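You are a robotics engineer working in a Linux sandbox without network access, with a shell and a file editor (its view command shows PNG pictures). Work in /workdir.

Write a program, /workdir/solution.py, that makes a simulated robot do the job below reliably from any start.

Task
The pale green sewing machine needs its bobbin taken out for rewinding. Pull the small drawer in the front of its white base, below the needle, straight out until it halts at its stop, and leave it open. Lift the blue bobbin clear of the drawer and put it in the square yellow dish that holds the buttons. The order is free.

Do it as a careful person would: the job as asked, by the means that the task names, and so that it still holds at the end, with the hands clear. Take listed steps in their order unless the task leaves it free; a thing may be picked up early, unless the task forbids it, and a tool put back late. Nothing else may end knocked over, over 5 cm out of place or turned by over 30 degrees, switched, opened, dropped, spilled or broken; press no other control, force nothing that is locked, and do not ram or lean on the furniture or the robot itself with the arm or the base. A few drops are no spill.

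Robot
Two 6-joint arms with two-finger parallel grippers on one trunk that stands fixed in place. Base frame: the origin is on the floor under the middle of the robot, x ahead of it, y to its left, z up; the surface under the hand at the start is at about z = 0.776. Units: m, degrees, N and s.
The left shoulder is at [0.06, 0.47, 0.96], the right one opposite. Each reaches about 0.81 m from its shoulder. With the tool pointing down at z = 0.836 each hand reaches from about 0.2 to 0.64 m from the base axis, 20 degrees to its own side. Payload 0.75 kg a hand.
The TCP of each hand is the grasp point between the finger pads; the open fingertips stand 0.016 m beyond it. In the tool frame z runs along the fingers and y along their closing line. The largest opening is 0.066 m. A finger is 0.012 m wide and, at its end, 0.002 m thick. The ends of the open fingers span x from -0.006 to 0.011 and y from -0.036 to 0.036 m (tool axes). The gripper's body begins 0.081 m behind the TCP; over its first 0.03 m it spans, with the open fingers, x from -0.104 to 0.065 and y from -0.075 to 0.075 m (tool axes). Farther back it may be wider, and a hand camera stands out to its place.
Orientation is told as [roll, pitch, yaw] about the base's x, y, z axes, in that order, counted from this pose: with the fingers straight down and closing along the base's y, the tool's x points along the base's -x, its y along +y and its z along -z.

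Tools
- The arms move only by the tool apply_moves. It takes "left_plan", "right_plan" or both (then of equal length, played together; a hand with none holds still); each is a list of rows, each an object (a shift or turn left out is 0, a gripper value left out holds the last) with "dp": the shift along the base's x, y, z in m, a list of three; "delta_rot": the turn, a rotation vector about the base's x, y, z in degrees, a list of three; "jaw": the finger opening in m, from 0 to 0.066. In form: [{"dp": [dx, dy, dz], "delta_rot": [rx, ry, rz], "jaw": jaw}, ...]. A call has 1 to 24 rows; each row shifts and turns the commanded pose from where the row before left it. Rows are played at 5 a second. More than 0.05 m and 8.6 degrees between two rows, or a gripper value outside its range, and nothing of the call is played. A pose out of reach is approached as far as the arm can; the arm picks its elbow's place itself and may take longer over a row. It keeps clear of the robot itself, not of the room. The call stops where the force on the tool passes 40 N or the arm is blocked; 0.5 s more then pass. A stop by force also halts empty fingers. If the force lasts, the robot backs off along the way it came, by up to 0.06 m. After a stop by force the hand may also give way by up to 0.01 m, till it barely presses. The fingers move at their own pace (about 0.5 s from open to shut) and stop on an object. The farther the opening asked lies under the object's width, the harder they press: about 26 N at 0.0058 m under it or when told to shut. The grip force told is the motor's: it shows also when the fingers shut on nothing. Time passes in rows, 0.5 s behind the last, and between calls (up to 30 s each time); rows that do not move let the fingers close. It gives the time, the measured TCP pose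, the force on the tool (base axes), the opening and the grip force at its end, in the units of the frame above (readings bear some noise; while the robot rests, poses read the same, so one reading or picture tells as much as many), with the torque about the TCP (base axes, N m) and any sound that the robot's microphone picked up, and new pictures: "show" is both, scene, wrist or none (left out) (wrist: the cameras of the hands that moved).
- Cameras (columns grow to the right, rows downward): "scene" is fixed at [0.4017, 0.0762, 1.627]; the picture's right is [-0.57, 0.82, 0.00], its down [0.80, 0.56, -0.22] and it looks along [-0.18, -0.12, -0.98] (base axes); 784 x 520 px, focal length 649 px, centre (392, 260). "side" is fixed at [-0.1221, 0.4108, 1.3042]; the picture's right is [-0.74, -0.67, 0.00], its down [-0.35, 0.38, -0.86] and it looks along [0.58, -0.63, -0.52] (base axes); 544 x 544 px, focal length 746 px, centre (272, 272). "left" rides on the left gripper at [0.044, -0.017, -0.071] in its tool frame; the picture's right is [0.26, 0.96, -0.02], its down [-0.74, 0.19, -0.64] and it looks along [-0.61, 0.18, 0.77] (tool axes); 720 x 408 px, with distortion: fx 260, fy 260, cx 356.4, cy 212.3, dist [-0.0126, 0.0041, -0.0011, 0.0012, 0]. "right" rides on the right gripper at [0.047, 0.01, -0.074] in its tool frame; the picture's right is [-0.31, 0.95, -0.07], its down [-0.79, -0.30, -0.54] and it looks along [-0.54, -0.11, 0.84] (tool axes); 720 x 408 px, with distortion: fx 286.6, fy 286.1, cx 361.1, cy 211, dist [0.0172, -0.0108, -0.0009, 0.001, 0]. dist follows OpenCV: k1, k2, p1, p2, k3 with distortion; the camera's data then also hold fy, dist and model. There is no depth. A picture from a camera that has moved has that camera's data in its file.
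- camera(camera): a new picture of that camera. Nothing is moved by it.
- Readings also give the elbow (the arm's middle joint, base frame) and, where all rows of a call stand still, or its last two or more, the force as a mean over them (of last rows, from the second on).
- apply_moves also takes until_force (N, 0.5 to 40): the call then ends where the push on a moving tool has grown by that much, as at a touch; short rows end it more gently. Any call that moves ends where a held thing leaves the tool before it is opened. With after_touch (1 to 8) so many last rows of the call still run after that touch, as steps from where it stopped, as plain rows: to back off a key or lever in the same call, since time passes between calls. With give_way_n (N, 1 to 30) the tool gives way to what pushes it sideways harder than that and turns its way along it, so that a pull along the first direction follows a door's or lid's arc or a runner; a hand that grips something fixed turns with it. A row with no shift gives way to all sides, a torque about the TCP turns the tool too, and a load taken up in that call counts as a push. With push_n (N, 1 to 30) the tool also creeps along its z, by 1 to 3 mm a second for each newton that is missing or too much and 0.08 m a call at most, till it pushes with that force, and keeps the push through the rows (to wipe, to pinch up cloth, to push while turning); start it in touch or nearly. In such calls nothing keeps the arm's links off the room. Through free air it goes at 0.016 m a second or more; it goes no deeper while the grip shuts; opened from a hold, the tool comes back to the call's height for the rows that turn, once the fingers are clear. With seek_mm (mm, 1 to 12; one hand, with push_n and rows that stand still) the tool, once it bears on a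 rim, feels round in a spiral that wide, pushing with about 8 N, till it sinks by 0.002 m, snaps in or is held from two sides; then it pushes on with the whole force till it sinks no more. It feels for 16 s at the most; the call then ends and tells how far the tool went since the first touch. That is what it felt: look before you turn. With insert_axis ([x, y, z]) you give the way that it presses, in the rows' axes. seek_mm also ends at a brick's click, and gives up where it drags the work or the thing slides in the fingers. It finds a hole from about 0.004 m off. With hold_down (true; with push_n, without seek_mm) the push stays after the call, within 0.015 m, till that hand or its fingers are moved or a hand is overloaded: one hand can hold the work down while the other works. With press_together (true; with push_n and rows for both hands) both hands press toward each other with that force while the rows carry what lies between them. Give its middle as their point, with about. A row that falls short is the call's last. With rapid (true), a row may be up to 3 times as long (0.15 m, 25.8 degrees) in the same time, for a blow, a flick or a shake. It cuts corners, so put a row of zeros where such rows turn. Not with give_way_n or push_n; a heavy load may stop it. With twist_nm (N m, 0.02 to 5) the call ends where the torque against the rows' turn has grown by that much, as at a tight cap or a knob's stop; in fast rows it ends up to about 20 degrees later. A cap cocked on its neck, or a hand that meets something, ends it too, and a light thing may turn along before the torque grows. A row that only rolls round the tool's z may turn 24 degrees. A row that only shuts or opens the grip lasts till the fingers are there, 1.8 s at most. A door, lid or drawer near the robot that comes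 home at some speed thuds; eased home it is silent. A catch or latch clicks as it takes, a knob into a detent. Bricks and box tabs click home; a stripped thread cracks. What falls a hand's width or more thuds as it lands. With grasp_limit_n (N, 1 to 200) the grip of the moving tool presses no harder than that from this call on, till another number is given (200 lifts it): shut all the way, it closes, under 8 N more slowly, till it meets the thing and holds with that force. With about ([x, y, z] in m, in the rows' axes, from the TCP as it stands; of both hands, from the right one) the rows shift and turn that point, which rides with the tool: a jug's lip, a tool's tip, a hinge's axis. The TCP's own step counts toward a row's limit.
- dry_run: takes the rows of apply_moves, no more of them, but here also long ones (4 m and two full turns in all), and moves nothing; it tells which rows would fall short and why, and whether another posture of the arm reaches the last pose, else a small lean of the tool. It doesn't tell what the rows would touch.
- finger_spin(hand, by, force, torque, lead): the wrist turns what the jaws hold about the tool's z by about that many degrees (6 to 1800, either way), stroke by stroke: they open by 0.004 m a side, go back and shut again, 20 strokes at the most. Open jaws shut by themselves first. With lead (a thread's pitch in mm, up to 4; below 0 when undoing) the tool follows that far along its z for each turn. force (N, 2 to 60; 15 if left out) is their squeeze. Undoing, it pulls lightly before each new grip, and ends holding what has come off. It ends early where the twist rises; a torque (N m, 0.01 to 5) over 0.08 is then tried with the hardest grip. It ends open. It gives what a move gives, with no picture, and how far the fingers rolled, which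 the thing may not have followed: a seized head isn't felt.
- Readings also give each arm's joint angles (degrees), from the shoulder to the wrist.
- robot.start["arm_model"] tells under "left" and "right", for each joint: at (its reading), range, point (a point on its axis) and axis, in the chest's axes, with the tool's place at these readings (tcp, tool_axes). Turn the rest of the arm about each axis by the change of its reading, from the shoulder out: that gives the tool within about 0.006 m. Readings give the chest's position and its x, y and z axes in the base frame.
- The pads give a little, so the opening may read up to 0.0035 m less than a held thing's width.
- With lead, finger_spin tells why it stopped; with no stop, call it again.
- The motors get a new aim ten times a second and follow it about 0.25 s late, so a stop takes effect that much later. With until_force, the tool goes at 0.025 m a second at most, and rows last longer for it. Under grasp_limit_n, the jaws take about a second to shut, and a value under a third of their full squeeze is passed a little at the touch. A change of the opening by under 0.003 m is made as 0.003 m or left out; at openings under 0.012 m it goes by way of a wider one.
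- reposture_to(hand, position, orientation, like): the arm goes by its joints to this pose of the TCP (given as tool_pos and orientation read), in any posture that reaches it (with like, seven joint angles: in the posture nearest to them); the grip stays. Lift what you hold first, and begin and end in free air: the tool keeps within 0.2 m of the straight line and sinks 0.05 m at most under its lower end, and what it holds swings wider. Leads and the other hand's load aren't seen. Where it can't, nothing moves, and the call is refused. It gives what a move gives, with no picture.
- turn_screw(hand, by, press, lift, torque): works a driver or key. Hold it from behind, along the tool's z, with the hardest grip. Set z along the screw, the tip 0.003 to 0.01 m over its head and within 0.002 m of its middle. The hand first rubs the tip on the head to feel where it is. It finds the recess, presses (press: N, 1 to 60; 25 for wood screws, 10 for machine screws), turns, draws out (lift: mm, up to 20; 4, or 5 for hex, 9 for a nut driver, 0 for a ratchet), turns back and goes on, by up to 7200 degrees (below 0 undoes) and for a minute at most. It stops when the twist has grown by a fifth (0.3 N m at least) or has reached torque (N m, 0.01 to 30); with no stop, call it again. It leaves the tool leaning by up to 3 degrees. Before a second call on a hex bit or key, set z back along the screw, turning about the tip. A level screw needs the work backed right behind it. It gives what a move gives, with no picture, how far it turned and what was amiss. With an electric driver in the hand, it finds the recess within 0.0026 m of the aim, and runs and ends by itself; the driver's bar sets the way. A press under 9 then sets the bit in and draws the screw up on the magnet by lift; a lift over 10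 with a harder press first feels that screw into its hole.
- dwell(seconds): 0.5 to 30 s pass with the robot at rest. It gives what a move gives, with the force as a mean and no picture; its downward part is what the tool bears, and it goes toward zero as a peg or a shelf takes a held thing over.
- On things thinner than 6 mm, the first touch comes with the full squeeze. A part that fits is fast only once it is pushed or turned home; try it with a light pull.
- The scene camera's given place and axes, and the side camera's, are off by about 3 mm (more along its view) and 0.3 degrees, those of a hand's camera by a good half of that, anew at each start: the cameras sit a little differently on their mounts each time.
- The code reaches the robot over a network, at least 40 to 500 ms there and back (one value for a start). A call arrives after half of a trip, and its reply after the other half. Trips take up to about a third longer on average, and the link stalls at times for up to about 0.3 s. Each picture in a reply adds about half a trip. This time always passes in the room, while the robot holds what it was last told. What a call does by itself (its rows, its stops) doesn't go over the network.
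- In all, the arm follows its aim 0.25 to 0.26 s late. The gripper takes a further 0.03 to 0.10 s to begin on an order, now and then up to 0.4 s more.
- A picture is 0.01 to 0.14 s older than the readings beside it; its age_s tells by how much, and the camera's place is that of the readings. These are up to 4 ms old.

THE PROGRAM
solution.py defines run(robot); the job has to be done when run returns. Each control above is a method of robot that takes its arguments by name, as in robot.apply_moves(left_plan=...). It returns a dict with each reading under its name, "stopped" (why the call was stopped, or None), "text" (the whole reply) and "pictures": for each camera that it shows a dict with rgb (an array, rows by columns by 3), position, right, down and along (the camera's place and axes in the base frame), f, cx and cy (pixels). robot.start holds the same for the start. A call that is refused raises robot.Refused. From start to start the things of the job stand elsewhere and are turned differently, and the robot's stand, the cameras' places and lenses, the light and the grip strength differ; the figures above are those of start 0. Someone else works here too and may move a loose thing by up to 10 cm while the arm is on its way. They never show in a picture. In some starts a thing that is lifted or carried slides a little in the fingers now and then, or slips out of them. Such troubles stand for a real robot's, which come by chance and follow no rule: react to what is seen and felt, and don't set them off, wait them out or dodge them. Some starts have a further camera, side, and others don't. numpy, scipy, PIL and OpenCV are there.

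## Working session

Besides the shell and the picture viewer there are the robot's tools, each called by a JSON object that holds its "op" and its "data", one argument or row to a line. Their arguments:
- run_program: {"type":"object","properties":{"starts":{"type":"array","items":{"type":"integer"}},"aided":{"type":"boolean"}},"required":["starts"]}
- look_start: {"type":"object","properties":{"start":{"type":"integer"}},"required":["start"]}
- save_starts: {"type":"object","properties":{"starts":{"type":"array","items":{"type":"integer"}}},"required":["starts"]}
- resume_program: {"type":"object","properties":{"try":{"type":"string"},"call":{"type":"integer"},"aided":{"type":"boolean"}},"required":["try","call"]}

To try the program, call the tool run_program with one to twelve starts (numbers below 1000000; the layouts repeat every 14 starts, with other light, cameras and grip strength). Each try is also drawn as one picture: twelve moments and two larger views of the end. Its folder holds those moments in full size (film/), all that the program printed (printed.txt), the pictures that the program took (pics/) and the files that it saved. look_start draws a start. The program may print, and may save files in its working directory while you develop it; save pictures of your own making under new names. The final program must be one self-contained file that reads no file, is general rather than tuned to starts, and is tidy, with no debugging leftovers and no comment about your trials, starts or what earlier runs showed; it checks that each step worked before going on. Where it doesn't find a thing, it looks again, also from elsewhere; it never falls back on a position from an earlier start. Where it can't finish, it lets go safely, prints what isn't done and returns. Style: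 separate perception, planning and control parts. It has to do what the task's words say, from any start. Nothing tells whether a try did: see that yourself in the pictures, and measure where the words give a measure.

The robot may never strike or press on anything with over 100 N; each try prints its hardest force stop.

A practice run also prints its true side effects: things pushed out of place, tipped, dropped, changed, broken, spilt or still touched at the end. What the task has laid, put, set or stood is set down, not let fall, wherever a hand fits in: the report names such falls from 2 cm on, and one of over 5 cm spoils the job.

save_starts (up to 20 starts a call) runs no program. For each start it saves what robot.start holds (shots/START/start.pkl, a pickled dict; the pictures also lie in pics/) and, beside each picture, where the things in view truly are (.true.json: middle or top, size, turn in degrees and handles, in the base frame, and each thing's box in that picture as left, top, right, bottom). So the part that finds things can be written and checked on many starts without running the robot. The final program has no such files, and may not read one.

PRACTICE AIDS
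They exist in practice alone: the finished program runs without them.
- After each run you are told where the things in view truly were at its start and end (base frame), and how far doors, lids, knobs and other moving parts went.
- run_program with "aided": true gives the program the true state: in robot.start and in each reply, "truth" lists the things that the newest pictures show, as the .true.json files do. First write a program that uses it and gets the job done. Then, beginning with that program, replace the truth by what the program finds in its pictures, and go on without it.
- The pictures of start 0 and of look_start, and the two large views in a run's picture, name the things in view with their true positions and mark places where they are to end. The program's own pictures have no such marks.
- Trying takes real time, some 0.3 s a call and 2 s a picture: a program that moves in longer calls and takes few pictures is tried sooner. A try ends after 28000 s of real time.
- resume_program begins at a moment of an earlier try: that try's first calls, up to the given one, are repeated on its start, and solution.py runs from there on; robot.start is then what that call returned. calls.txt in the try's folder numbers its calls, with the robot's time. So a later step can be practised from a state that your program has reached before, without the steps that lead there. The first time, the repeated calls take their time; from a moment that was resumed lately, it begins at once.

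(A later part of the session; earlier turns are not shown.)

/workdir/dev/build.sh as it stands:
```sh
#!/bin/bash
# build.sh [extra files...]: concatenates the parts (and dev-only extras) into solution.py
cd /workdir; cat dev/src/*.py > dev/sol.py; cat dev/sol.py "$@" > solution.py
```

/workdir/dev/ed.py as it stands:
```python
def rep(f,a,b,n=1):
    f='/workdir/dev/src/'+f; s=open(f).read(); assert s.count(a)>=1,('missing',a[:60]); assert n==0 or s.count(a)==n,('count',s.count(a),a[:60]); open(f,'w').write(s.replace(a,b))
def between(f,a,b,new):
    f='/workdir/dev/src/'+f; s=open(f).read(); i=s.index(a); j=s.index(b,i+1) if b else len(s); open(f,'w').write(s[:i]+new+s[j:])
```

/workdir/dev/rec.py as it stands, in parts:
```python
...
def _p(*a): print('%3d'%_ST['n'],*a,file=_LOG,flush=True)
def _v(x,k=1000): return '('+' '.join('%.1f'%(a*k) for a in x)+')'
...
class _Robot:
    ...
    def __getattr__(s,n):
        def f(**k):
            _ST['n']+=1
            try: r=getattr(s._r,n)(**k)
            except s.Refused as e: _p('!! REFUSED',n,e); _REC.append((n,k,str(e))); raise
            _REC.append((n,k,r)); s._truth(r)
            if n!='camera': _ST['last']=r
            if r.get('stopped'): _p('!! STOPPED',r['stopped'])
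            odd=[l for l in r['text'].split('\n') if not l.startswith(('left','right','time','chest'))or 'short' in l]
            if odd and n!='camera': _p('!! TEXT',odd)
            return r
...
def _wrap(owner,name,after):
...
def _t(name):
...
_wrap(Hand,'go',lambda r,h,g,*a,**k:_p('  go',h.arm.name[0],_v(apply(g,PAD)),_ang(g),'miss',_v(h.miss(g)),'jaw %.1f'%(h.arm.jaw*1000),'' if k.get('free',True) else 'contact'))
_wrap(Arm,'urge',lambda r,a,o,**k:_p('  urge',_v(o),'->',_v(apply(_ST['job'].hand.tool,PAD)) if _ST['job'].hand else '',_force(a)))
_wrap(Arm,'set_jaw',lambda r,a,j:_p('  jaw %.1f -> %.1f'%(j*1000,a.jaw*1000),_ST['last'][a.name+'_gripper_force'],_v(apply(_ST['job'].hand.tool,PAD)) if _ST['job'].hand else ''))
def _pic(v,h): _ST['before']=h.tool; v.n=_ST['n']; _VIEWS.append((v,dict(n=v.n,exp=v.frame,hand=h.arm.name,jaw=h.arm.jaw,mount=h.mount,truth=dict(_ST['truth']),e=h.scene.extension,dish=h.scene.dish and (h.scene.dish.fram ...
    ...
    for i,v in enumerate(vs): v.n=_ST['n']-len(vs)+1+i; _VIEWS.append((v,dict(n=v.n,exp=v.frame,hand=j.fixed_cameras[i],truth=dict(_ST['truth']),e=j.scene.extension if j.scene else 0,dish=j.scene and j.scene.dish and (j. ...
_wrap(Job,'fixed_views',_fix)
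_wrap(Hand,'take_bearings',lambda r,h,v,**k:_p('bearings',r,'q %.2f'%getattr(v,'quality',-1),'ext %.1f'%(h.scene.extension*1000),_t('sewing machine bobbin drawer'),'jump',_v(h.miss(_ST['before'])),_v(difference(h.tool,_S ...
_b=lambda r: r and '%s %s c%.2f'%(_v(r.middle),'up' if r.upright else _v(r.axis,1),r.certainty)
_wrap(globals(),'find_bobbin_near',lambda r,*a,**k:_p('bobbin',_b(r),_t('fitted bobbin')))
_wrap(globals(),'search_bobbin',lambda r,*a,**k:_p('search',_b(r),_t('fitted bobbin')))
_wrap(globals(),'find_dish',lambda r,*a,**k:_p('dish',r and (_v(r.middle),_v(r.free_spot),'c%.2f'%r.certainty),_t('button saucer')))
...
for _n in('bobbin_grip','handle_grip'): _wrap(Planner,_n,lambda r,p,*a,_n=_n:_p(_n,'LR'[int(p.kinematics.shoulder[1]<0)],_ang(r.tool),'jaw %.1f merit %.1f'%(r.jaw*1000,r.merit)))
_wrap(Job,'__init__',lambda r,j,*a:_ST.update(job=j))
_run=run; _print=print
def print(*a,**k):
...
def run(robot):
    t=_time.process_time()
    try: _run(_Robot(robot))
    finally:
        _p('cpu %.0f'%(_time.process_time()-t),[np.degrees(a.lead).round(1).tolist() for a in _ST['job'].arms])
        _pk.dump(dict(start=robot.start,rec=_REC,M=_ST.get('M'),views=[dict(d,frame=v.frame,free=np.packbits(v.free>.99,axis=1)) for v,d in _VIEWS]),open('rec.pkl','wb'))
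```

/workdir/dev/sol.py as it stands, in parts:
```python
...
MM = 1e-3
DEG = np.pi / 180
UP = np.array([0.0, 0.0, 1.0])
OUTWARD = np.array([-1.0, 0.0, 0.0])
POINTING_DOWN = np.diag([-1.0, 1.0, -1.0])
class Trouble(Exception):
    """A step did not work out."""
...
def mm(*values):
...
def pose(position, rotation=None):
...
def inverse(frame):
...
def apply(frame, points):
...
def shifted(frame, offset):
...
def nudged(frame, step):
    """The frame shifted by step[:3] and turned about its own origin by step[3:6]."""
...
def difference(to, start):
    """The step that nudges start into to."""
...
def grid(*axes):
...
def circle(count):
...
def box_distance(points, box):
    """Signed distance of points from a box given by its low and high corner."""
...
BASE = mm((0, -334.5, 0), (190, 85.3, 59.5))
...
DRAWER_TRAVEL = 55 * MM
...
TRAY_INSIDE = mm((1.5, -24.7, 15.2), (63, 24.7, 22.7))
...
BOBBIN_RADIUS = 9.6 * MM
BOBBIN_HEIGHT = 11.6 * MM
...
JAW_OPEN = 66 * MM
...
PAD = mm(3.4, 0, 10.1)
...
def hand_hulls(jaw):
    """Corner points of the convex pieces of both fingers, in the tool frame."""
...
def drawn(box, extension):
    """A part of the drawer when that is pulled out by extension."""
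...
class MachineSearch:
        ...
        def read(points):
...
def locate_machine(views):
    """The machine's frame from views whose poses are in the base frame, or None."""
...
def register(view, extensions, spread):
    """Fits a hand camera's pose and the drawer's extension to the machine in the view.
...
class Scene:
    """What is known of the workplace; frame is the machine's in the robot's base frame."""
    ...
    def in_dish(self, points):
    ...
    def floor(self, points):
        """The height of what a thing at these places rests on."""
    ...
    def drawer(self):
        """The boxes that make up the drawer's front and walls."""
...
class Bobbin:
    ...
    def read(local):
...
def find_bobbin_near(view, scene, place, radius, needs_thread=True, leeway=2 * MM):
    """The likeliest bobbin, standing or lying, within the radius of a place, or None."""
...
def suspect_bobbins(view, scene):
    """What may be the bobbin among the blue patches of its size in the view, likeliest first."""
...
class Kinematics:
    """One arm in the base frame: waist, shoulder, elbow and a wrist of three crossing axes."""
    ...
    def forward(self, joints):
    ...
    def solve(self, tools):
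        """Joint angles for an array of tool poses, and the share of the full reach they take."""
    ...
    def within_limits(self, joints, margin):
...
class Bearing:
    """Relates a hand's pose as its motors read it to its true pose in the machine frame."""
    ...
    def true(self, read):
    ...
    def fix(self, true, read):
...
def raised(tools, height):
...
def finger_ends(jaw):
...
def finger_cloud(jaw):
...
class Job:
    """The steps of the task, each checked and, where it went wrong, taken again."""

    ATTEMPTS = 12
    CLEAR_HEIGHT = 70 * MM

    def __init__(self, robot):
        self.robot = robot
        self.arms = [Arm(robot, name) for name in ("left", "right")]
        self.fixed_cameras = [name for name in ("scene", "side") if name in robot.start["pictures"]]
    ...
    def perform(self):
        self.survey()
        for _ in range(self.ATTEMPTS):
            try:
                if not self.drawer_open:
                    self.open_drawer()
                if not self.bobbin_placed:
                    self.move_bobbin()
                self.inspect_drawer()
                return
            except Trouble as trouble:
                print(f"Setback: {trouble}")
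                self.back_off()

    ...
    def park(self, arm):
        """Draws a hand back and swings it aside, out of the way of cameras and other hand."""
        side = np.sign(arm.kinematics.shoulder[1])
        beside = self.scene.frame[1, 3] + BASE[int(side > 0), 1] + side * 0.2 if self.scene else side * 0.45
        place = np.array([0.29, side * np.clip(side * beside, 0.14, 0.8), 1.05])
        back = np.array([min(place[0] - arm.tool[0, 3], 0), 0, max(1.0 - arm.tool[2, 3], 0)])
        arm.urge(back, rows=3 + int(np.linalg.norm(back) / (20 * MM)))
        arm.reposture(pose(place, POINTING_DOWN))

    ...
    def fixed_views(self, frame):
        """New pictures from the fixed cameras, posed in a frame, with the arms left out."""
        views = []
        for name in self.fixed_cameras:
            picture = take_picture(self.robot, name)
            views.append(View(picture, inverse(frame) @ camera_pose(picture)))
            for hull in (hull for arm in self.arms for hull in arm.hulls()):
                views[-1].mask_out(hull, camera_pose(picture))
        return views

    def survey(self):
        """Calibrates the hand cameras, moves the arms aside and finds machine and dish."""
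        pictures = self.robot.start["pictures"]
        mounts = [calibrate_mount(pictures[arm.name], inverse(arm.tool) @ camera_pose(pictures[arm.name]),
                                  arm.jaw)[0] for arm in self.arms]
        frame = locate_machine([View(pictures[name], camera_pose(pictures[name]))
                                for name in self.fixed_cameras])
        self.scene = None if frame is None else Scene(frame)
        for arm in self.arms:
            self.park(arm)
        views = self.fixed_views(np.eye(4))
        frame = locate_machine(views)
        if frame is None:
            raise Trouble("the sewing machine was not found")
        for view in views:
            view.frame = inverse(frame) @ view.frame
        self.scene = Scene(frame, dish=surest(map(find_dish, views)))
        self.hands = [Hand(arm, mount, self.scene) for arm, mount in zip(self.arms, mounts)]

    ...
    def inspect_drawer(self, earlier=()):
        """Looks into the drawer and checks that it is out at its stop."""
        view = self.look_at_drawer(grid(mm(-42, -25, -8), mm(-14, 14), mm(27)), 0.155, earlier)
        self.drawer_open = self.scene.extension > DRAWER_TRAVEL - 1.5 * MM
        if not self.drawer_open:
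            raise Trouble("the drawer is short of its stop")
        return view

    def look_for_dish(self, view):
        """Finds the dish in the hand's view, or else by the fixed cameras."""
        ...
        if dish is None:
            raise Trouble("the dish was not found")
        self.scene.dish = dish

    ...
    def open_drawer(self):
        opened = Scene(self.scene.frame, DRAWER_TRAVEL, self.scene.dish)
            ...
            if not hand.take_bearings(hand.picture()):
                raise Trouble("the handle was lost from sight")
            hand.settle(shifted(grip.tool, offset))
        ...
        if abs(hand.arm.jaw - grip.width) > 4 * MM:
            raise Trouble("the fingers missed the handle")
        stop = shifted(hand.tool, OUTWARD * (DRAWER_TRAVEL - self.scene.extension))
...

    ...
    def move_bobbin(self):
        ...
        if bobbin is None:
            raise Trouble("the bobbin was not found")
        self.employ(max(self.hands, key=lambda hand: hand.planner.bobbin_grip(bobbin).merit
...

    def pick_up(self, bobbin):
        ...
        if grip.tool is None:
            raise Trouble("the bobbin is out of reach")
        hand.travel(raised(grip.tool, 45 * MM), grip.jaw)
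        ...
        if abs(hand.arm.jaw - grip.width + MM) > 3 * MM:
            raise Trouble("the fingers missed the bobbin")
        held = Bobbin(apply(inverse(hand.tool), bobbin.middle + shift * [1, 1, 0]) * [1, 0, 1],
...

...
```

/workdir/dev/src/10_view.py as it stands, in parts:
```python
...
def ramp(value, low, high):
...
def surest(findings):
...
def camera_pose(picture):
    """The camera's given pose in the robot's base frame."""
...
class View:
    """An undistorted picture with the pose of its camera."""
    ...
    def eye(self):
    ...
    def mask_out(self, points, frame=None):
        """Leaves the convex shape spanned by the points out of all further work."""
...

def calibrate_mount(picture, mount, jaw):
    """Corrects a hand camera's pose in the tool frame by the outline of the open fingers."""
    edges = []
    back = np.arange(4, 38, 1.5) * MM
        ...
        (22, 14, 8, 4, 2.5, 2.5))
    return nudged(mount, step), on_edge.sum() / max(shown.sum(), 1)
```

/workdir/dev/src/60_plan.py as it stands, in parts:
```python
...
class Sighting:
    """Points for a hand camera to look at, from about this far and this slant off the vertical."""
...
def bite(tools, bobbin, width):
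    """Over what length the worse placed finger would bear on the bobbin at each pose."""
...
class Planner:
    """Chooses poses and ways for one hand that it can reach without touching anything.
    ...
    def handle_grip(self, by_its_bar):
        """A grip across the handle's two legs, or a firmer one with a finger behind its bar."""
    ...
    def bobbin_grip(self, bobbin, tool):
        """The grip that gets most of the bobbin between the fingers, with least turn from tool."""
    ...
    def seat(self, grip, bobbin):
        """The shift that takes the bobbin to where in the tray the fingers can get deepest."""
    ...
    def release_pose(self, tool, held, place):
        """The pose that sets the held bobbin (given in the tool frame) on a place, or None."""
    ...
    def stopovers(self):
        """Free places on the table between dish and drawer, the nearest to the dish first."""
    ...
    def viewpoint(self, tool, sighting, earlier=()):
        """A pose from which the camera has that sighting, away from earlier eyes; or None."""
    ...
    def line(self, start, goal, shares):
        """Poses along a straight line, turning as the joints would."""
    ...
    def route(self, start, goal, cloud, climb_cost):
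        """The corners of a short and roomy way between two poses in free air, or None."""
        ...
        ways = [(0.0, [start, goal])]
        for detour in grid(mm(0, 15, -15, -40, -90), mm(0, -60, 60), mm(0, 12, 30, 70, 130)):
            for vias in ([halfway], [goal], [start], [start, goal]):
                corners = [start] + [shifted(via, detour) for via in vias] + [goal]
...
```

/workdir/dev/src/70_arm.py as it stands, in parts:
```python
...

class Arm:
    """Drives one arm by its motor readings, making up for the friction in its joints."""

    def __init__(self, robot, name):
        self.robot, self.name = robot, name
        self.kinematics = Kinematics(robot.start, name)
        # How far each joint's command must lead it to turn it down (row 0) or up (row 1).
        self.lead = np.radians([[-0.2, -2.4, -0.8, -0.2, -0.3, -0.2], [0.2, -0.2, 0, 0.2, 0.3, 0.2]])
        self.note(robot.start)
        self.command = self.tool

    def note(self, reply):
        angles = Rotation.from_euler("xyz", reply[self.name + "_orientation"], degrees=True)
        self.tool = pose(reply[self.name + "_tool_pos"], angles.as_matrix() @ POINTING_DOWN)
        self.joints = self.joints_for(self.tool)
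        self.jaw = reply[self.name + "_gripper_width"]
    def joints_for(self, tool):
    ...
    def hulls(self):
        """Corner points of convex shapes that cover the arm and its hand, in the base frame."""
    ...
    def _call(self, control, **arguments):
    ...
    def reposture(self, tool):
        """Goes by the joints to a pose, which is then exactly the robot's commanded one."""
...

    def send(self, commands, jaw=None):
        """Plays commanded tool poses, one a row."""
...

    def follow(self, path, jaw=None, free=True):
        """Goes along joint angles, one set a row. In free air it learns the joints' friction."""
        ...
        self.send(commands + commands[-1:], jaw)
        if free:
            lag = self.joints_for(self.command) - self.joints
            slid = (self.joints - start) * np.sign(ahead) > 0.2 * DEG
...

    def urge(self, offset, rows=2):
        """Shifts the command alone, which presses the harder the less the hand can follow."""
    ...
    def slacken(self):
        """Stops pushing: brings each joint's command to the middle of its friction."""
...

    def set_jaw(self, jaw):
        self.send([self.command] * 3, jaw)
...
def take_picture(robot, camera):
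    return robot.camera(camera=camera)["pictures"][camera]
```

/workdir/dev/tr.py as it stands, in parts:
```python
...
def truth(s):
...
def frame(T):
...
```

```bash
cd /workdir/dev && cat > tmp.py <<'EOF'
from ed import *
rep('60_plan.py','''        for detour in grid(mm(0, 15, -15, -40, -90), mm(0, -60, 60), mm(0, 12, 30, 70, 130)):
''','''        for detour in grid(mm(0, 15, -15, -40, -90), mm(0, -25, -50, 50), mm(0, 8, 25, 70, 130)):
''')
f='70_arm.py'
between(f,'class Arm:','    def note','''class Arm:
    """Drives one arm by its motor readings, making up for the friction in its joints."""

    # How far each joint's command must lead it to turn it down (row 0) or up (row 1).
    LEAD = np.radians([[-0.2, -2.4, -0.8, -0.2, -0.3, -0.2], [0.2, -0.2, 0, 0.2, 0.3, 0.2]])
    LEAD_SPREAD = np.radians([0.2, 1.2, 0.8, 0.3, 0.4, 0.3])

    def __init__(self, robot, name):
        self.robot, self.name = robot, name
        self.kinematics = Kinematics(robot.start, name)
        self.lead = self.LEAD.copy()
        self.note(robot.start)
        self.command = self.tool

''')
between(f,'    def send(','    def follow','''    def send(self, commands, jaw=None, **options):
        """Plays commanded tool poses, one a row."""
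        for first in range(0, len(commands), 24):
            batch = commands[first:first + 24]
            steps = [difference(to, start) for start, to in zip([self.command] + batch, batch)]
            grip = {} if jaw is None else {"jaw": float(np.clip(jaw, 0, JAW_OPEN))}
            rows = [{"dp": step[:3].tolist(), "delta_rot": np.degrees(step[3:]).tolist(), **grip}
                    for step in steps]
            self._call(self.robot.apply_moves, **{self.name + "_plan": rows}, **options)
            self.command = batch[-1]

''')
between(f,'        if free:\n','    def urge','''        off = self.kinematics.forward(path[-1])[:3, 3] - self.tool[:3, 3]
        if free and np.linalg.norm(off) < 8 * MM:
            lag = self.joints_for(self.command) - self.joints
            slid = (self.joints - start) * np.sign(ahead) > 0.2 * DEG
            stuck = (path[-1] - self.joints) * np.sign(ahead) > 0.08 * DEG
            telling = np.array([ahead < -0.08 * DEG, ahead > 0.08 * DEG]) & (slid | stuck)
            self.lead += telling * 0.5 * np.clip(lag - self.lead, -DEG, DEG)
            self.lead = np.sort(np.clip(self.lead, self.LEAD - self.LEAD_SPREAD,
                                        self.LEAD + self.LEAD_SPREAD), 0)

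''')
between(f,'    def set_jaw',None,'''    def open_by(self, more):
        self.send([self.command] * 3, self.jaw + more)

    def shut(self, force=200):
        """Shuts the fingers, with at most that force; gives the width of what they hold."""
        self.send([self.command] * 4, 0.0, grasp_limit_n=force)
        return self.jaw


class Hand:
    """One hand, steered in the machine frame with the help of its camera."""

    def __init__(self, arm, mount, scene):
        self.arm, self.mount, self.scene = arm, mount, scene
        self.bearing = Bearing(arm.kinematics, scene.frame)
        self.planner = Planner(arm.kinematics, self.bearing, mount, scene)
        self.last_fix = None
        self.load = None

    @property
    def tool(self):
        return self.bearing.true(self.arm.tool)

    @property
    def place(self):
        return apply(self.tool, PAD)

    @property
    def tip_height(self):
        return apply(self.tool, finger_ends(self.arm.jaw))[:, 2].min()

    def picture(self):
        view = View(take_picture(self.arm.robot, self.arm.name), self.tool @ self.mount)
        for hull in hand_hulls(self.arm.jaw):
            view.mask_out(hull, self.mount)
        if self.load:
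            view.mask_out(self.load.middle + grid(*[mm(-11, 11)] * 3), self.mount)
        return view

    def take_bearings(self, view, drawer_moved=False):
        """Learns the hand's true pose and the drawer's extension, if the view shows the drawer."""
        shift, twist = 15 * MM, 4 * DEG
        if self.last_fix is not None:
            step = difference(self.tool, self.last_fix)
            doubt = min(0.2 + 2 * np.linalg.norm(step[:3]) + 0.3 * np.linalg.norm(step[3:]), 0.8)
            shift, twist = doubt * shift, doubt * twist
        if drawer_moved:
            extension = register(view, np.linspace(0, DRAWER_TRAVEL, 7), (shift, twist, 4 * MM))
        else:
            extension = register(view, [self.scene.extension], (shift, twist, 1 * MM))
        if extension is None:
            return False
        self.scene.extension = max(extension, 0.0)
        self.bearing.fix(view.frame @ inverse(self.mount), self.arm.tool)
        self.last_fix = self.tool
        return True

    def miss(self, goal):
        """How far the finger pads are from where the goal pose has them."""
        return self.place - apply(goal, PAD)

    def go(self, goal, pace=6 * MM, jaw=None, free=True):
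        """Moves straight to a pose, by at most about pace a row, easing in at the end."""
        kinematics = self.arm.kinematics
        ends, stretch = kinematics.solve(self.bearing.read(goal[None]))
        if stretch[0] > 0.995 or not kinematics.within_limits(ends[0], DEG):
            raise Trouble("a pose is out of reach")
        rows = 2 + int(max(np.linalg.norm(self.miss(goal)) / pace,
                           np.linalg.norm(ends[0] - self.arm.joints) / (3.5 * DEG)))
        tools = self.planner.line(self.tool, goal, np.sin(np.arange(1, rows + 1) / rows * np.pi / 2))
        self.arm.follow(kinematics.solve(self.bearing.read(tools))[0], jaw, free)
        if free and np.linalg.norm(self.miss(goal)) > 14 * MM:
            raise Trouble("the hand was held up")

    def settle(self, goal, tolerance=1.2 * MM):
        """Goes to a pose in free air and corrects until it is reached."""
        for _ in range(4):
            if np.linalg.norm(self.miss(goal) * [1, 1, 0.5]) < tolerance:
                return
            self.go(goal)

    def travel(self, goal, jaw=None):
        """Moves between places in free air, around whatever is in the way; low, if loaded."""
        if goal is None:
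            raise Trouble("no clear pose is in reach")
        if self.load:
            jaw, extra = None, self.load.middle + grid(*[mm(-7, 7)] * 3)
        else:
            extra = finger_cloud(jaw or self.arm.jaw)
        corners = self.planner.route(self.tool, goal, np.vstack([finger_cloud(self.arm.jaw), extra]),
                                     climb_cost=8 if self.load else 0)
        if corners is None:
            raise Trouble("no clear way was found")
        for corner in corners:
            self.go(corner, (10 if self.load else 15) * MM, jaw)

    def rise(self, height):
        """Lifts the hand straight up until its fingertips are that high above the table."""
        if self.tip_height < height - 2 * MM:
            self.go(raised(self.tool, height - self.tip_height), free=False)

    def feel_along(self, step, expected, most):
        """Urges the hand on, step by step, until it halts; True if it did.

        Well short of the expected pose it takes a firmer halt.
        """
        halts = 0
        for _ in range(most):
            before = self.tool
            self.arm.urge(step)
            halts = halts + 1 if self.miss(before) @ step < 0.35 * step @ step else 0
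            if halts >= (2 if self.miss(expected) @ step > -2.5 * step @ step else 5):
                return True
        return False

    def touch_down(self, expected):
        """Lowers the hand until it, or its load, rests on something near the expected pose."""
        self.go(raised(expected, 7 * MM), 4 * MM, free=False)
        if not self.feel_along(-UP * 2.5 * MM, expected, 16):
            raise Trouble("nothing was felt under the hand")
        self.arm.slacken()


def take_picture(robot, camera):
    return robot.camera(camera=camera)["pictures"][camera]
''')
EOF
python tmp.py
cat > src/80_job.py <<'EOF'


# --------------------------------------------------------------------------------------
# The job
# --------------------------------------------------------------------------------------

CLEAR_HEIGHT = 65 * MM
CARRY_HEIGHT = 40 * MM
PINCH_FORCE = 7
INTO_DRAWER = Sighting(grid(mm(-42, -25, -8), mm(-14, 14), mm(27)), 155 * MM, 25 * DEG)


def onto_table(place, distance):
    return Sighting(place * [1, 1, 0] + UP * 8 * MM + circle(4) * 10 * MM, distance, 42 * DEG)


class Crew:
    """Both hands and the fixed cameras: which hand works, and what is found by looking."""

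    def __init__(self, robot):
        self.robot = robot
        pictures = robot.start["pictures"]
        self.fixed_cameras = [name for name in ("scene", "side") if name in pictures]
        self.arms = [Arm(robot, name) for name in ("left", "right")]
        self.mounts = [calibrate_mount(pictures[arm.name], arm.tool, arm.jaw) for arm in self.arms]
        self.machine = locate_machine([View(pictures[name], camera_pose(pictures[name]))
                                       for name in self.fixed_cameras])
        self.scene, self.hands, self.hand = None, [], None

    def park(self, arm, room=0.2):
        """Draws a hand back and swings it aside, out of the way of cameras and other hand."""
        side = np.sign(arm.kinematics.shoulder[1])
        edge = 0.25 if self.machine is None else side * (self.machine[1, 3] + BASE[int(side > 0), 1])
        place = np.array([0.29, side * np.clip(edge + room, 0.14, 0.8), 1.05])
        back = np.array([min(place[0] - arm.tool[0, 3], 0), 0, max(1.0 - arm.tool[2, 3], 0)])
        arm.urge(back, rows=3 + int(np.linalg.norm(back) / (20 * MM)))
        arm.reposture(pose(place, POINTING_DOWN))

    def dismiss(self):
        if self.hand:
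            self.hand.rise(CLEAR_HEIGHT)
            self.park(self.hand.arm)
            self.hand = None

    def employ(self, hand):
        """Makes this the working hand; if it can see the drawer, it takes its bearings there."""
        if hand is not self.hand:
            self.dismiss()
            self.hand = hand
            front = Sighting(grid(mm(-30) - self.scene.extension, mm(-20, 20), mm(30)), 0.19, 25 * DEG)
            if hand.planner.viewpoint(hand.tool, front) is not None:
                self.look_at_drawer(front)

    def fixed_views(self, frame):
        """New pictures from the fixed cameras, posed in a frame, with the arms left out."""
        views = []
        for name in self.fixed_cameras:
            picture = take_picture(self.robot, name)
            views.append(View(picture, inverse(frame) @ camera_pose(picture)))
            for hull in (hull for arm in self.arms for hull in arm.hulls()):
                views[-1].mask_out(hull, camera_pose(picture))
        return views

    def survey(self):
        """Moves the arms aside and finds the machine, if need be with the hands' cameras."""
        self.dismiss()
        for room in (0.2, 0.4, 0.0):
            for arm in self.arms:
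                self.park(arm, room)
            self.machine = locate_machine(self.fixed_views(np.eye(4)))
            for arm in self.arms:
                if self.machine is None:
                    picture = take_picture(self.robot, arm.name)
                    self.machine = locate_machine([View(picture, camera_pose(picture))])
            if self.machine is not None:
                self.scene = Scene(self.machine)
                self.hands = [Hand(*parts, self.scene) for parts in zip(self.arms, self.mounts)]
                return
        raise Trouble("the sewing machine was not found")

    def look(self, sighting, earlier=()):
        """The view of a hand that can have this sighting, if possible the working one; or None."""
        busy = self.hand and self.hand.load
        for hand in [self.hand] if busy else sorted(self.hands, key=lambda h: h is not self.hand):
            if hand.planner.viewpoint(hand.tool, sighting) is not None:
                self.employ(hand)
                hand.travel(hand.planner.viewpoint(hand.tool, sighting, earlier), JAW_OPEN)
                return hand.picture()
        return None

    def look_at_drawer(self, sighting, earlier=()):
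        """A view in which the hand has found the drawer."""
        eyes = list(earlier)
        for _ in range(3):
            view = self.look(sighting, eyes)
            if view is None:
                break
            if self.hand.take_bearings(view, drawer_moved=True):
                return view
            self.hand.last_fix = None
            eyes.append(view.eye)
        self.scene = None
        raise Trouble("the drawer is not where it was expected")

    def look_at_table(self, place, distance, earlier=()):
        """A view of a place on the table, or None; notes the dish if that shows in it."""
        view = self.look(onto_table(place, distance), earlier)
        if view:
            self.hand.take_bearings(view)
            self.scene.dish = find_dish(view, self.scene.dish) or self.scene.dish
        return view

    def sweep(self, start):
        """Views of the table before and beside the machine, beginning near a place."""
        places = np.vstack([grid(mm(-70), mm(-520, -380, -240, -100, 100, 260), [0]),
                            grid(mm(90), mm(-460, 200), [0])])
        for place in sorted(places, key=lambda place: np.linalg.norm(place - start)):
            view = self.look_at_table(place, 0.2)
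            if view:
                yield view

    def find_dish(self):
        self.scene.dish = surest(map(find_dish, self.fixed_views(self.scene.frame)))
        views = self.sweep(self.hand.place if self.hand else mm(0, -200, 0))
        while self.scene.dish is None:
            if next(views, None) is None:
                raise Trouble("the dish was not found")

    def bobbin_in_tray(self):
        eyes = []
        for _ in range(3):
            view = self.look_at_drawer(INTO_DRAWER, eyes)
            bobbin = find_bobbin_near(view, self.scene, mm(-24, 0, 0), 24 * MM, needs_thread=False)
            if bobbin and bobbin.certainty > 0.55 - 0.06 * len(eyes):
                return bobbin
            eyes.append(view.eye)
        return None

    def bobbin_in_dish(self):
        eyes = []
        for _ in range(3):
            view = self.look_at_table(self.scene.dish.middle, 0.16, eyes)
            if view is None:
                break
            bobbin = find_bobbin_near(view, self.scene, self.scene.dish.middle, 60 * MM, False)
            if bobbin and bobbin.certainty > 0.45 and self.scene.in_dish(bobbin.middle):
                return bobbin
            eyes.append(view.eye)
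        return None

    def bobbin_among(self, views):
        """The first suspect in these views that a closer look shows to be the bobbin, or None."""
        cleared = []
        for view in filter(None, views):
            for suspect in suspect_bobbins(view, self.scene)[:3]:
                if all(np.linalg.norm(suspect.middle - place) > 25 * MM for place in cleared):
                    cleared.append(suspect.middle)
                    closer = self.look_at_table(suspect.middle, 0.15, [view.eye])
                    bobbin = closer and find_bobbin_near(closer, self.scene, suspect.middle, 30 * MM)
                    if bobbin:
                        return bobbin
        return None

    def find_bobbin(self, last_place):
        """Looks for the bobbin where it was last, in the drawer, in the dish and then all over."""
        def nearby():
            return self.bobbin_among([self.look_at_table(last_place, 0.18)])

        def from_afar():
            return self.bobbin_among(self.fixed_views(self.scene.frame))

        def all_over():
            return self.bobbin_among(self.sweep(last_place))

        likeliest = (self.bobbin_in_tray if self.scene.in_tray(last_place) else
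                     self.bobbin_in_dish if self.scene.in_dish(last_place) else nearby)
        for search in dict.fromkeys([likeliest, nearby, from_afar, self.bobbin_in_dish,
                                     self.bobbin_in_tray, all_over]):
            bobbin = search()
            if bobbin:
                return bobbin
        raise Trouble("the bobbin was not found")


class Job:
    """The steps of the task, each checked and, where it went wrong, taken again."""

    MOST_STEPS = 60
    MOST_SETBACKS = 14

    def __init__(self, robot):
        self.crew = Crew(robot)
        self.stop = None
        self.pulls = []
        self.bobbin_place = drawn(TRAY_INSIDE, DRAWER_TRAVEL).mean(0)
        self.drags = 0
        self.bobbin_placed = self.finished = False

    def perform(self):
        setbacks = 0
        for _ in range(self.MOST_STEPS):
            try:
                self.next_step()()
            except Trouble as trouble:
                print(f"Setback: {trouble}")
                setbacks += 1
                self.attempt(self.recover)
            if self.finished or setbacks >= self.MOST_SETBACKS:
                break

    def next_step(self):
        crew = self.crew
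        if crew.scene is None:
            return self.survey
        if self.stop is None:
            return self.open_drawer
        if crew.scene.dish is None:
            return crew.find_dish
        if crew.hand and crew.hand.load:
            return self.deliver_bobbin
        return self.finish if self.bobbin_placed else self.fetch_bobbin

    @staticmethod
    def attempt(step):
        try:
            step()
        except Trouble as trouble:
            print(f"Setback: {trouble}")

    def recover(self):
        """Stops pushing and, unless the bobbin is still held, lets go and backs away."""
        hand = self.crew.hand
        if hand is None:
            return
        hand.arm.slacken()
        if hand.load and hand.arm.jaw < BOBBIN_HEIGHT - 4 * MM:
            hand.load, self.bobbin_place = None, hand.place
        if not hand.load:
            hand.arm.open_by(7 * MM)
        hand.rise(CARRY_HEIGHT if hand.load else CLEAR_HEIGHT)
        hand.arm.reposture(hand.arm.tool)

    def wind_up(self):
        """Sets down what is still held, takes the hand away and tells what isn't done."""
        hand = self.crew.hand
        if hand and hand.load:
            self.attempt(lambda: hand.feel_along(-UP * 3 * MM, hand.tool, 50))
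            self.attempt(self.let_go)
        self.attempt(self.crew.dismiss)
        if self.stop is None:
            print("Not done: the drawer is not open to its stop.")
        if not self.bobbin_placed:
            print("Not done: the bobbin is not in the dish.")
        if self.finished:
            print("Done: the drawer is open to its stop and the bobbin lies in the dish.")

    def survey(self):
        crew = self.crew
        crew.survey()
        crew.scene.dish = surest(map(find_dish, crew.fixed_views(crew.scene.frame)))
        crew.scene.extension = self.pulls[-1] if self.pulls else 0.0

    def check_drawer(self):
        if self.crew.scene.extension < self.stop - 1.5 * MM:
            self.stop, self.pulls = None, []
            raise Trouble("the drawer has slid back from its stop")

    def finish(self):
        self.crew.look_at_drawer(INTO_DRAWER)
        self.check_drawer()
        self.finished = True

    # ---- the drawer

    def drawer_hand(self):
        """The hand best placed for the handle and, after it, for the bobbin."""
        scene = self.crew.scene
        opened = Scene(scene.frame, DRAWER_TRAVEL, scene.dish)
        typical = Bobbin(drawn(TRAY_INSIDE, DRAWER_TRAVEL).mean(0) * [1, 1, 0] + UP * 21 * MM, UP)

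        def merit(hand):
            planner = Planner(hand.arm.kinematics, hand.bearing, hand.mount, opened)
            return (max(hand.planner.handle_grip(False).merit, hand.planner.handle_grip(True).merit - 20)
                    + max(planner.bobbin_grip(typical, hand.tool).merit, -30))

        return max(self.crew.hands, key=merit)

    def open_drawer(self):
        crew = self.crew
        crew.employ(self.drawer_hand())
        hand = crew.hand
        short_pulls = sum(reached < DRAWER_TRAVEL - 4 * MM for reached in self.pulls)
        grips = [hand.planner.handle_grip(by_its_bar=(short_pulls + n) % 2) for n in (0, 1)]
        grip = next((grip for grip in grips if grip.tool is not None), None)
        if grip is None:
            raise Trouble("the handle is out of reach")
        self.take_handle(grip)
        self.pulls.append(crew.scene.extension)
        halted = self.pull_handle()
        crew.look_at_drawer(INTO_DRAWER)
        reached = self.pulls[-1] = crew.scene.extension
        again = sum(abs(reached - other) < 1.5 * MM for other in self.pulls) > 1
        if reached < DRAWER_TRAVEL - (10 * MM if halted and again else 1.5 * MM if halted else 0.7 * MM):
            raise Trouble("the drawer is short of its stop")
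        self.stop = min(reached, DRAWER_TRAVEL)

    def take_handle(self, grip):
        hand = self.crew.hand
        hand.travel(shifted(grip.tool, mm(-20, 0, 45)), grip.jaw)
        for offset in (mm(-8, 0, 18), mm(0, 0, 0)):
            if not hand.take_bearings(hand.picture()):
                self.crew.look_at_drawer(INTO_DRAWER)
                raise Trouble("the handle was lost from sight")
            hand.settle(shifted(grip.tool, offset))
        if abs(hand.arm.shut() - grip.width + MM) > 3.5 * MM:
            raise Trouble("the fingers missed the handle")

    def pull_handle(self):
        """Pulls the drawer out and lets go of it; True if it was felt to halt."""
        hand, scene = self.crew.hand, self.crew.scene
        stop = shifted(hand.tool, OUTWARD * (DRAWER_TRAVEL - scene.extension))
        if hand.miss(stop)[0] > 6 * MM:
            hand.go(shifted(stop, -OUTWARD * 4 * MM), 5 * MM, free=False)
        halted = hand.feel_along(OUTWARD * 2 * MM, stop, 20)
        scene.extension = DRAWER_TRAVEL - max(hand.miss(stop)[0], 0)
        hand.arm.slacken()
        hand.arm.open_by(12 * MM)
        hand.go(shifted(hand.tool, mm(-6, 0, 25)), free=False)
        hand.rise(CLEAR_HEIGHT)
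        return halted

    # ---- the bobbin

    def fetch_bobbin(self):
        crew = self.crew
        bobbin = crew.find_bobbin(self.bobbin_place)
        self.bobbin_place = bobbin.middle
        self.bobbin_placed = crew.scene.in_dish(bobbin.middle)
        if self.bobbin_placed:
            return
        if crew.scene.in_tray(bobbin.middle):
            self.check_drawer()
        crew.employ(max(crew.hands, key=lambda hand: 2 * (hand is crew.hand)
                        + hand.planner.bobbin_grip(bobbin, hand.tool).merit))
        grip = crew.hand.planner.bobbin_grip(bobbin, crew.hand.tool)
        if grip.tool is None:
            raise Trouble("the bobbin is out of reach")
        self.enclose(grip, bobbin)
        self.pick_up(grip, bobbin)

    def aim(self, grip, bobbin):
        """Moves the grip and the bobbin to where the hand now sees the latter."""
        hand, scene = self.crew.hand, self.crew.scene
        in_tray = scene.in_tray(bobbin.middle)
        view = hand.picture()
        steady = hand.take_bearings(view) and in_tray
        seen = find_bobbin_near(view, scene, bobbin.middle, (8 if steady else 20) * MM,
                                needs_thread=False, leeway=(2 if steady else 8) * MM)
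        if seen and seen.upright == bobbin.upright:
            shift = (seen.middle - bobbin.middle) * (ramp(seen.certainty, 0.25, 0.55) if steady else 1)
            grip.tool, bobbin.middle = shifted(grip.tool, shift), bobbin.middle + shift
            return True
        return steady

    def enclose(self, grip, bobbin):
        """Lowers the open fingers to both sides of the bobbin, aiming anew on the way."""
        hand = self.crew.hand
        hand.travel(raised(grip.tool, 45 * MM), grip.jaw)
        aimed = []
        for height in mm(24, 12, 11):
            aimed.append(self.aim(grip, bobbin))
            if aimed[-2:] == [False, False]:
                raise Trouble("the bobbin was lost from sight")
            hand.settle(raised(grip.tool, height), 0.9 * MM)
        if self.crew.scene.in_tray(bobbin.middle):
            hand.go(grip.tool, 3 * MM, free=False)
            return
        hand.touch_down(grip.tool)
        hand.bearing.fix(raised(hand.tool, -hand.miss(grip.tool)[2]), hand.arm.tool)
        if self.aim(grip, bobbin) and np.linalg.norm(hand.miss(grip.tool)[:2]) > 2 * MM:
            hand.settle(raised(grip.tool, 5 * MM))
            hand.go(grip.tool, 3 * MM, free=False)

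    def pick_up(self, grip, bobbin):
        """Lifts the enclosed bobbin; if only its top can be held, draws it to a better place."""
        hand, scene = self.crew.hand, self.crew.scene
        hand.picture()
        if not -3.5 * MM < hand.arm.shut(PINCH_FORCE) - grip.width < 2 * MM:
            raise Trouble("the fingers missed the bobbin")
        shallow = bite(hand.tool[None], bobbin, grip.width)[0] < 5.5 * MM
        if shallow and scene.in_tray(bobbin.middle) and self.drags < 2:
            self.drags += 1
            self.tug(hand.planner.seat(grip, bobbin) + UP * MM)
            self.let_go()
            return
        self.drags = 0
        hand.arm.shut()
        load = Bobbin(apply(inverse(hand.tool), bobbin.middle) * [1, 0, 1],
                      bobbin.axis @ hand.tool[:3, :3])
        clear_of_base = OUTWARD * max(BOBBIN_RADIUS + 6 * MM - box_distance(bobbin.middle, BASE), 0)
        lifted = shifted(hand.tool, clear_of_base + UP * (CARRY_HEIGHT - scene.floor(bobbin.middle)))
        self.tug(clear_of_base + UP * 14 * MM)
        hand.load = load
        hand.go(lifted, 4 * MM)

    def tug(self, shift):
        """Moves the gripped bobbin a short way, unless it won't come along."""
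        hand = self.crew.hand
        start, length = hand.tool, np.linalg.norm(shift)
        for share in np.linspace(0, 1, 2 + int(np.linalg.norm(shift[:2]) / (8 * MM)))[1:]:
            goal = shifted(start, share * shift)
            hand.go(goal, 4 * MM, free=False)
            if hand.miss(goal) @ shift / length < -5 * MM - 3 * MM * shift[2] / length:
                raise Trouble("the fingers hold something that is stuck")

    def let_go(self):
        hand = self.crew.hand
        hand.arm.slacken()
        hand.load, self.bobbin_place = None, hand.place
        hand.arm.open_by(7 * MM)
        hand.rise(CLEAR_HEIGHT - 15 * MM)

    def carry_over(self, places):
        """Brings the bobbin over the first of the places in reach; gives the pose to set it down."""
        hand = self.crew.hand
        for place in places:
            release = hand.planner.release_pose(hand.tool, hand.load, place)
            if release is not None:
                hand.travel(raised(release, CARRY_HEIGHT - place[2]))
                if hand.arm.jaw < BOBBIN_HEIGHT - 4 * MM:
                    raise Trouble("the bobbin is no longer held")
                return release
        return None

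    def deliver_bobbin(self):
        """Sets the bobbin into the dish, or where the other hand can take it on from."""
        hand, scene = self.crew.hand, self.crew.scene
        spot = scene.dish.free_spot
        release = self.carry_over([spot])
        if release is None:
            release = self.carry_over(hand.planner.stopovers())
            if release is None:
                raise Trouble("there is nowhere to set the bobbin down")
        else:
            scene.dish = find_dish(hand.picture(), scene.dish)
            if scene.dish is None or np.linalg.norm(scene.dish.free_spot - spot) > 20 * MM:
                return
            release = shifted(release, 0.6 * (scene.dish.free_spot - spot) * [1, 1, 0])
            hand.go(raised(release, 25 * MM))
        hand.touch_down(release)
        self.let_go()


def run(robot):
    job = Job(robot)
    try:
        job.perform()
    finally:
        job.wind_up()
EOF
cat > tmp.py <<'EOF'
from ed import *
f='10_view.py'
rep(f,'''def calibrate_mount(picture, mount, jaw):
    """Corrects a hand camera's pose in the tool frame by the outline of the open fingers."""
''','''def calibrate_mount(picture, tool, jaw):
    """A hand camera's pose in the tool frame, corrected by the outline of the open fingers."""
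    mount = inverse(tool) @ camera_pose(picture)
''')
rep(f,'''    return nudged(mount, step), on_edge.sum() / max(shown.sum(), 1)
''','''    return nudged(mount, step) if on_edge.sum() > 0.5 * shown.sum() else mount
''')
s=open('rec.py').read()
s=s.replace("_ST['job'].hand","_ST['crew'].hand").replace("_ST['job'].arms","_ST['crew'].arms")
s=s.replace("_wrap(Job,'fixed_views',_fix)","_wrap(Crew,'fixed_views',_fix)").replace("_wrap(Job,'__init__',lambda r,j,*a:_ST.update(job=j))","_wrap(Job,'__init__',lambda r,j,*a:_ST.update(job=j,crew=j.crew))\n_wrap(Job,'next_step',lambda r,j:_p('==',r.__name__))")
i=s.index("_wrap(Arm,'set_jaw'"); j=s.index('\n',i)
s=s[:i]+"for _n in('shut','open_by'): _wrap(Arm,_n,lambda r,a,*x,_n=_n:_p('  %s %s -> %.1f'%(_n,x,a.jaw*1000),_ST['last'][a.name+'_gripper_force'],_v(_ST['crew'].hand.place)))"+s[j:]
i=s.index("_wrap(globals(),'search_bobbin'"); j=s.index('\n',i)
s=s[:i]+"_wrap(globals(),'suspect_bobbins',lambda r,*a,**k:_p('suspects',[_b(x) for x in r],_t('fitted bobbin')))\n_wrap(globals(),'bite',lambda r,*a:len(r)==1 and _p('bite %.1f'%(r[0]*1000)))"+s[j:]
s=s.replace("if odd and n!='camera': _p('!! TEXT',odd)","odd=[l for l in odd if 'so far' not in l]\n            if odd and n!='camera': _p('!! TEXT',odd)")
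open('rec.py','w').write(s)
EOF
python tmp.py; ./build.sh dev/rec.py; cat > tmp.py <<'EOF'
from tr import *; import sol; from sol import *
# how well does the mount calibration fit, and can hand views at the start locate the machine?
import inspect
src=inspect.getsource(calibrate_mount).replace('return nudged(mount, step) if on_edge.sum() > 0.5 * shown.sum() else mount','return on_edge.sum()/shown.sum()'); exec(src)
q=[]
for s in range(0,60):
    d=start(s)
    for h in('left','right'):
        A=Arm.__new__(Arm); A.name=h; A.kinematics=Kinematics(d,h); A.note(d); q.append(calibrate_mount(d['pictures'][h],A.tool,A.jaw))
        if s<14:
            p=d['pictures'][h]; F=locate_machine([View(p,camera_pose(p))]); M=frame(truth(s))
            print(s,h,None if F is None else (difference(F,M)*[1e3,1e3,1e3,57,57,57]).round(),end=' | ')
print(); print(np.percentile(q,[0,5,25,50]))
EOF
python tmp.py
```

```text
0 left [-22.  -2.  14.   0.   0.  -5.] | 0 right [-13.  22.   5.   0.   0.  -4.] | 1 left [  1. -18.  -5.   0.   0.   2.] | 1 right [-12. -28. -32.   0.   0.   6.] | 2 left None | 2 right [-1. 16.  4.  0.  0.  1.] | 3 left [ -8. -15.  -2.   0.   0.   5.] | 3 right None | 4 left [ 3. 10. -3.  0.  0. -3.] | 4 right [-2. 11. 10.  0.  0.  2.] | 5 left None | 5 right [-1. -9. 14.  0.  0. -1.] | 6 left [-8. -3. 13.  0.  0. -5.] | 6 right [-2. 13.  4.  0.  0.  1.] | 7 left [-19.   4.  -2.   0.   0.   3.] | 7 right [-13.   6.   9.   0.   0.   4.] | 8 left [ 8. 12.  5.  0.  0.  3.] | 8 right [  9. -15. -11.   0.   0.  -2.] | 9 left [ 8.  1.  3.  0.  0. -1.] | 9 right [ -1. -10.   3.   0.   0.   4.] | 10 left [16. 18. -6.  0.  0.  3.] | 10 right [  6. -79. -19.   0.   0.  -6.] | 11 left [-1.  7. -4.  0.  0. -1.] | 11 right [  9. -17.  -1.   0.   0.   1.] | 12 left [-19. 905. -17.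   0.   0.   1.] | 12 right [-11.   4.  -3.   0.   0.   2.] | 13 left None | 13 right [-3. -8. -1.  0.  0.  3.] | 
[0.84821429 0.93705357 0.98214286 0.99107143]
```

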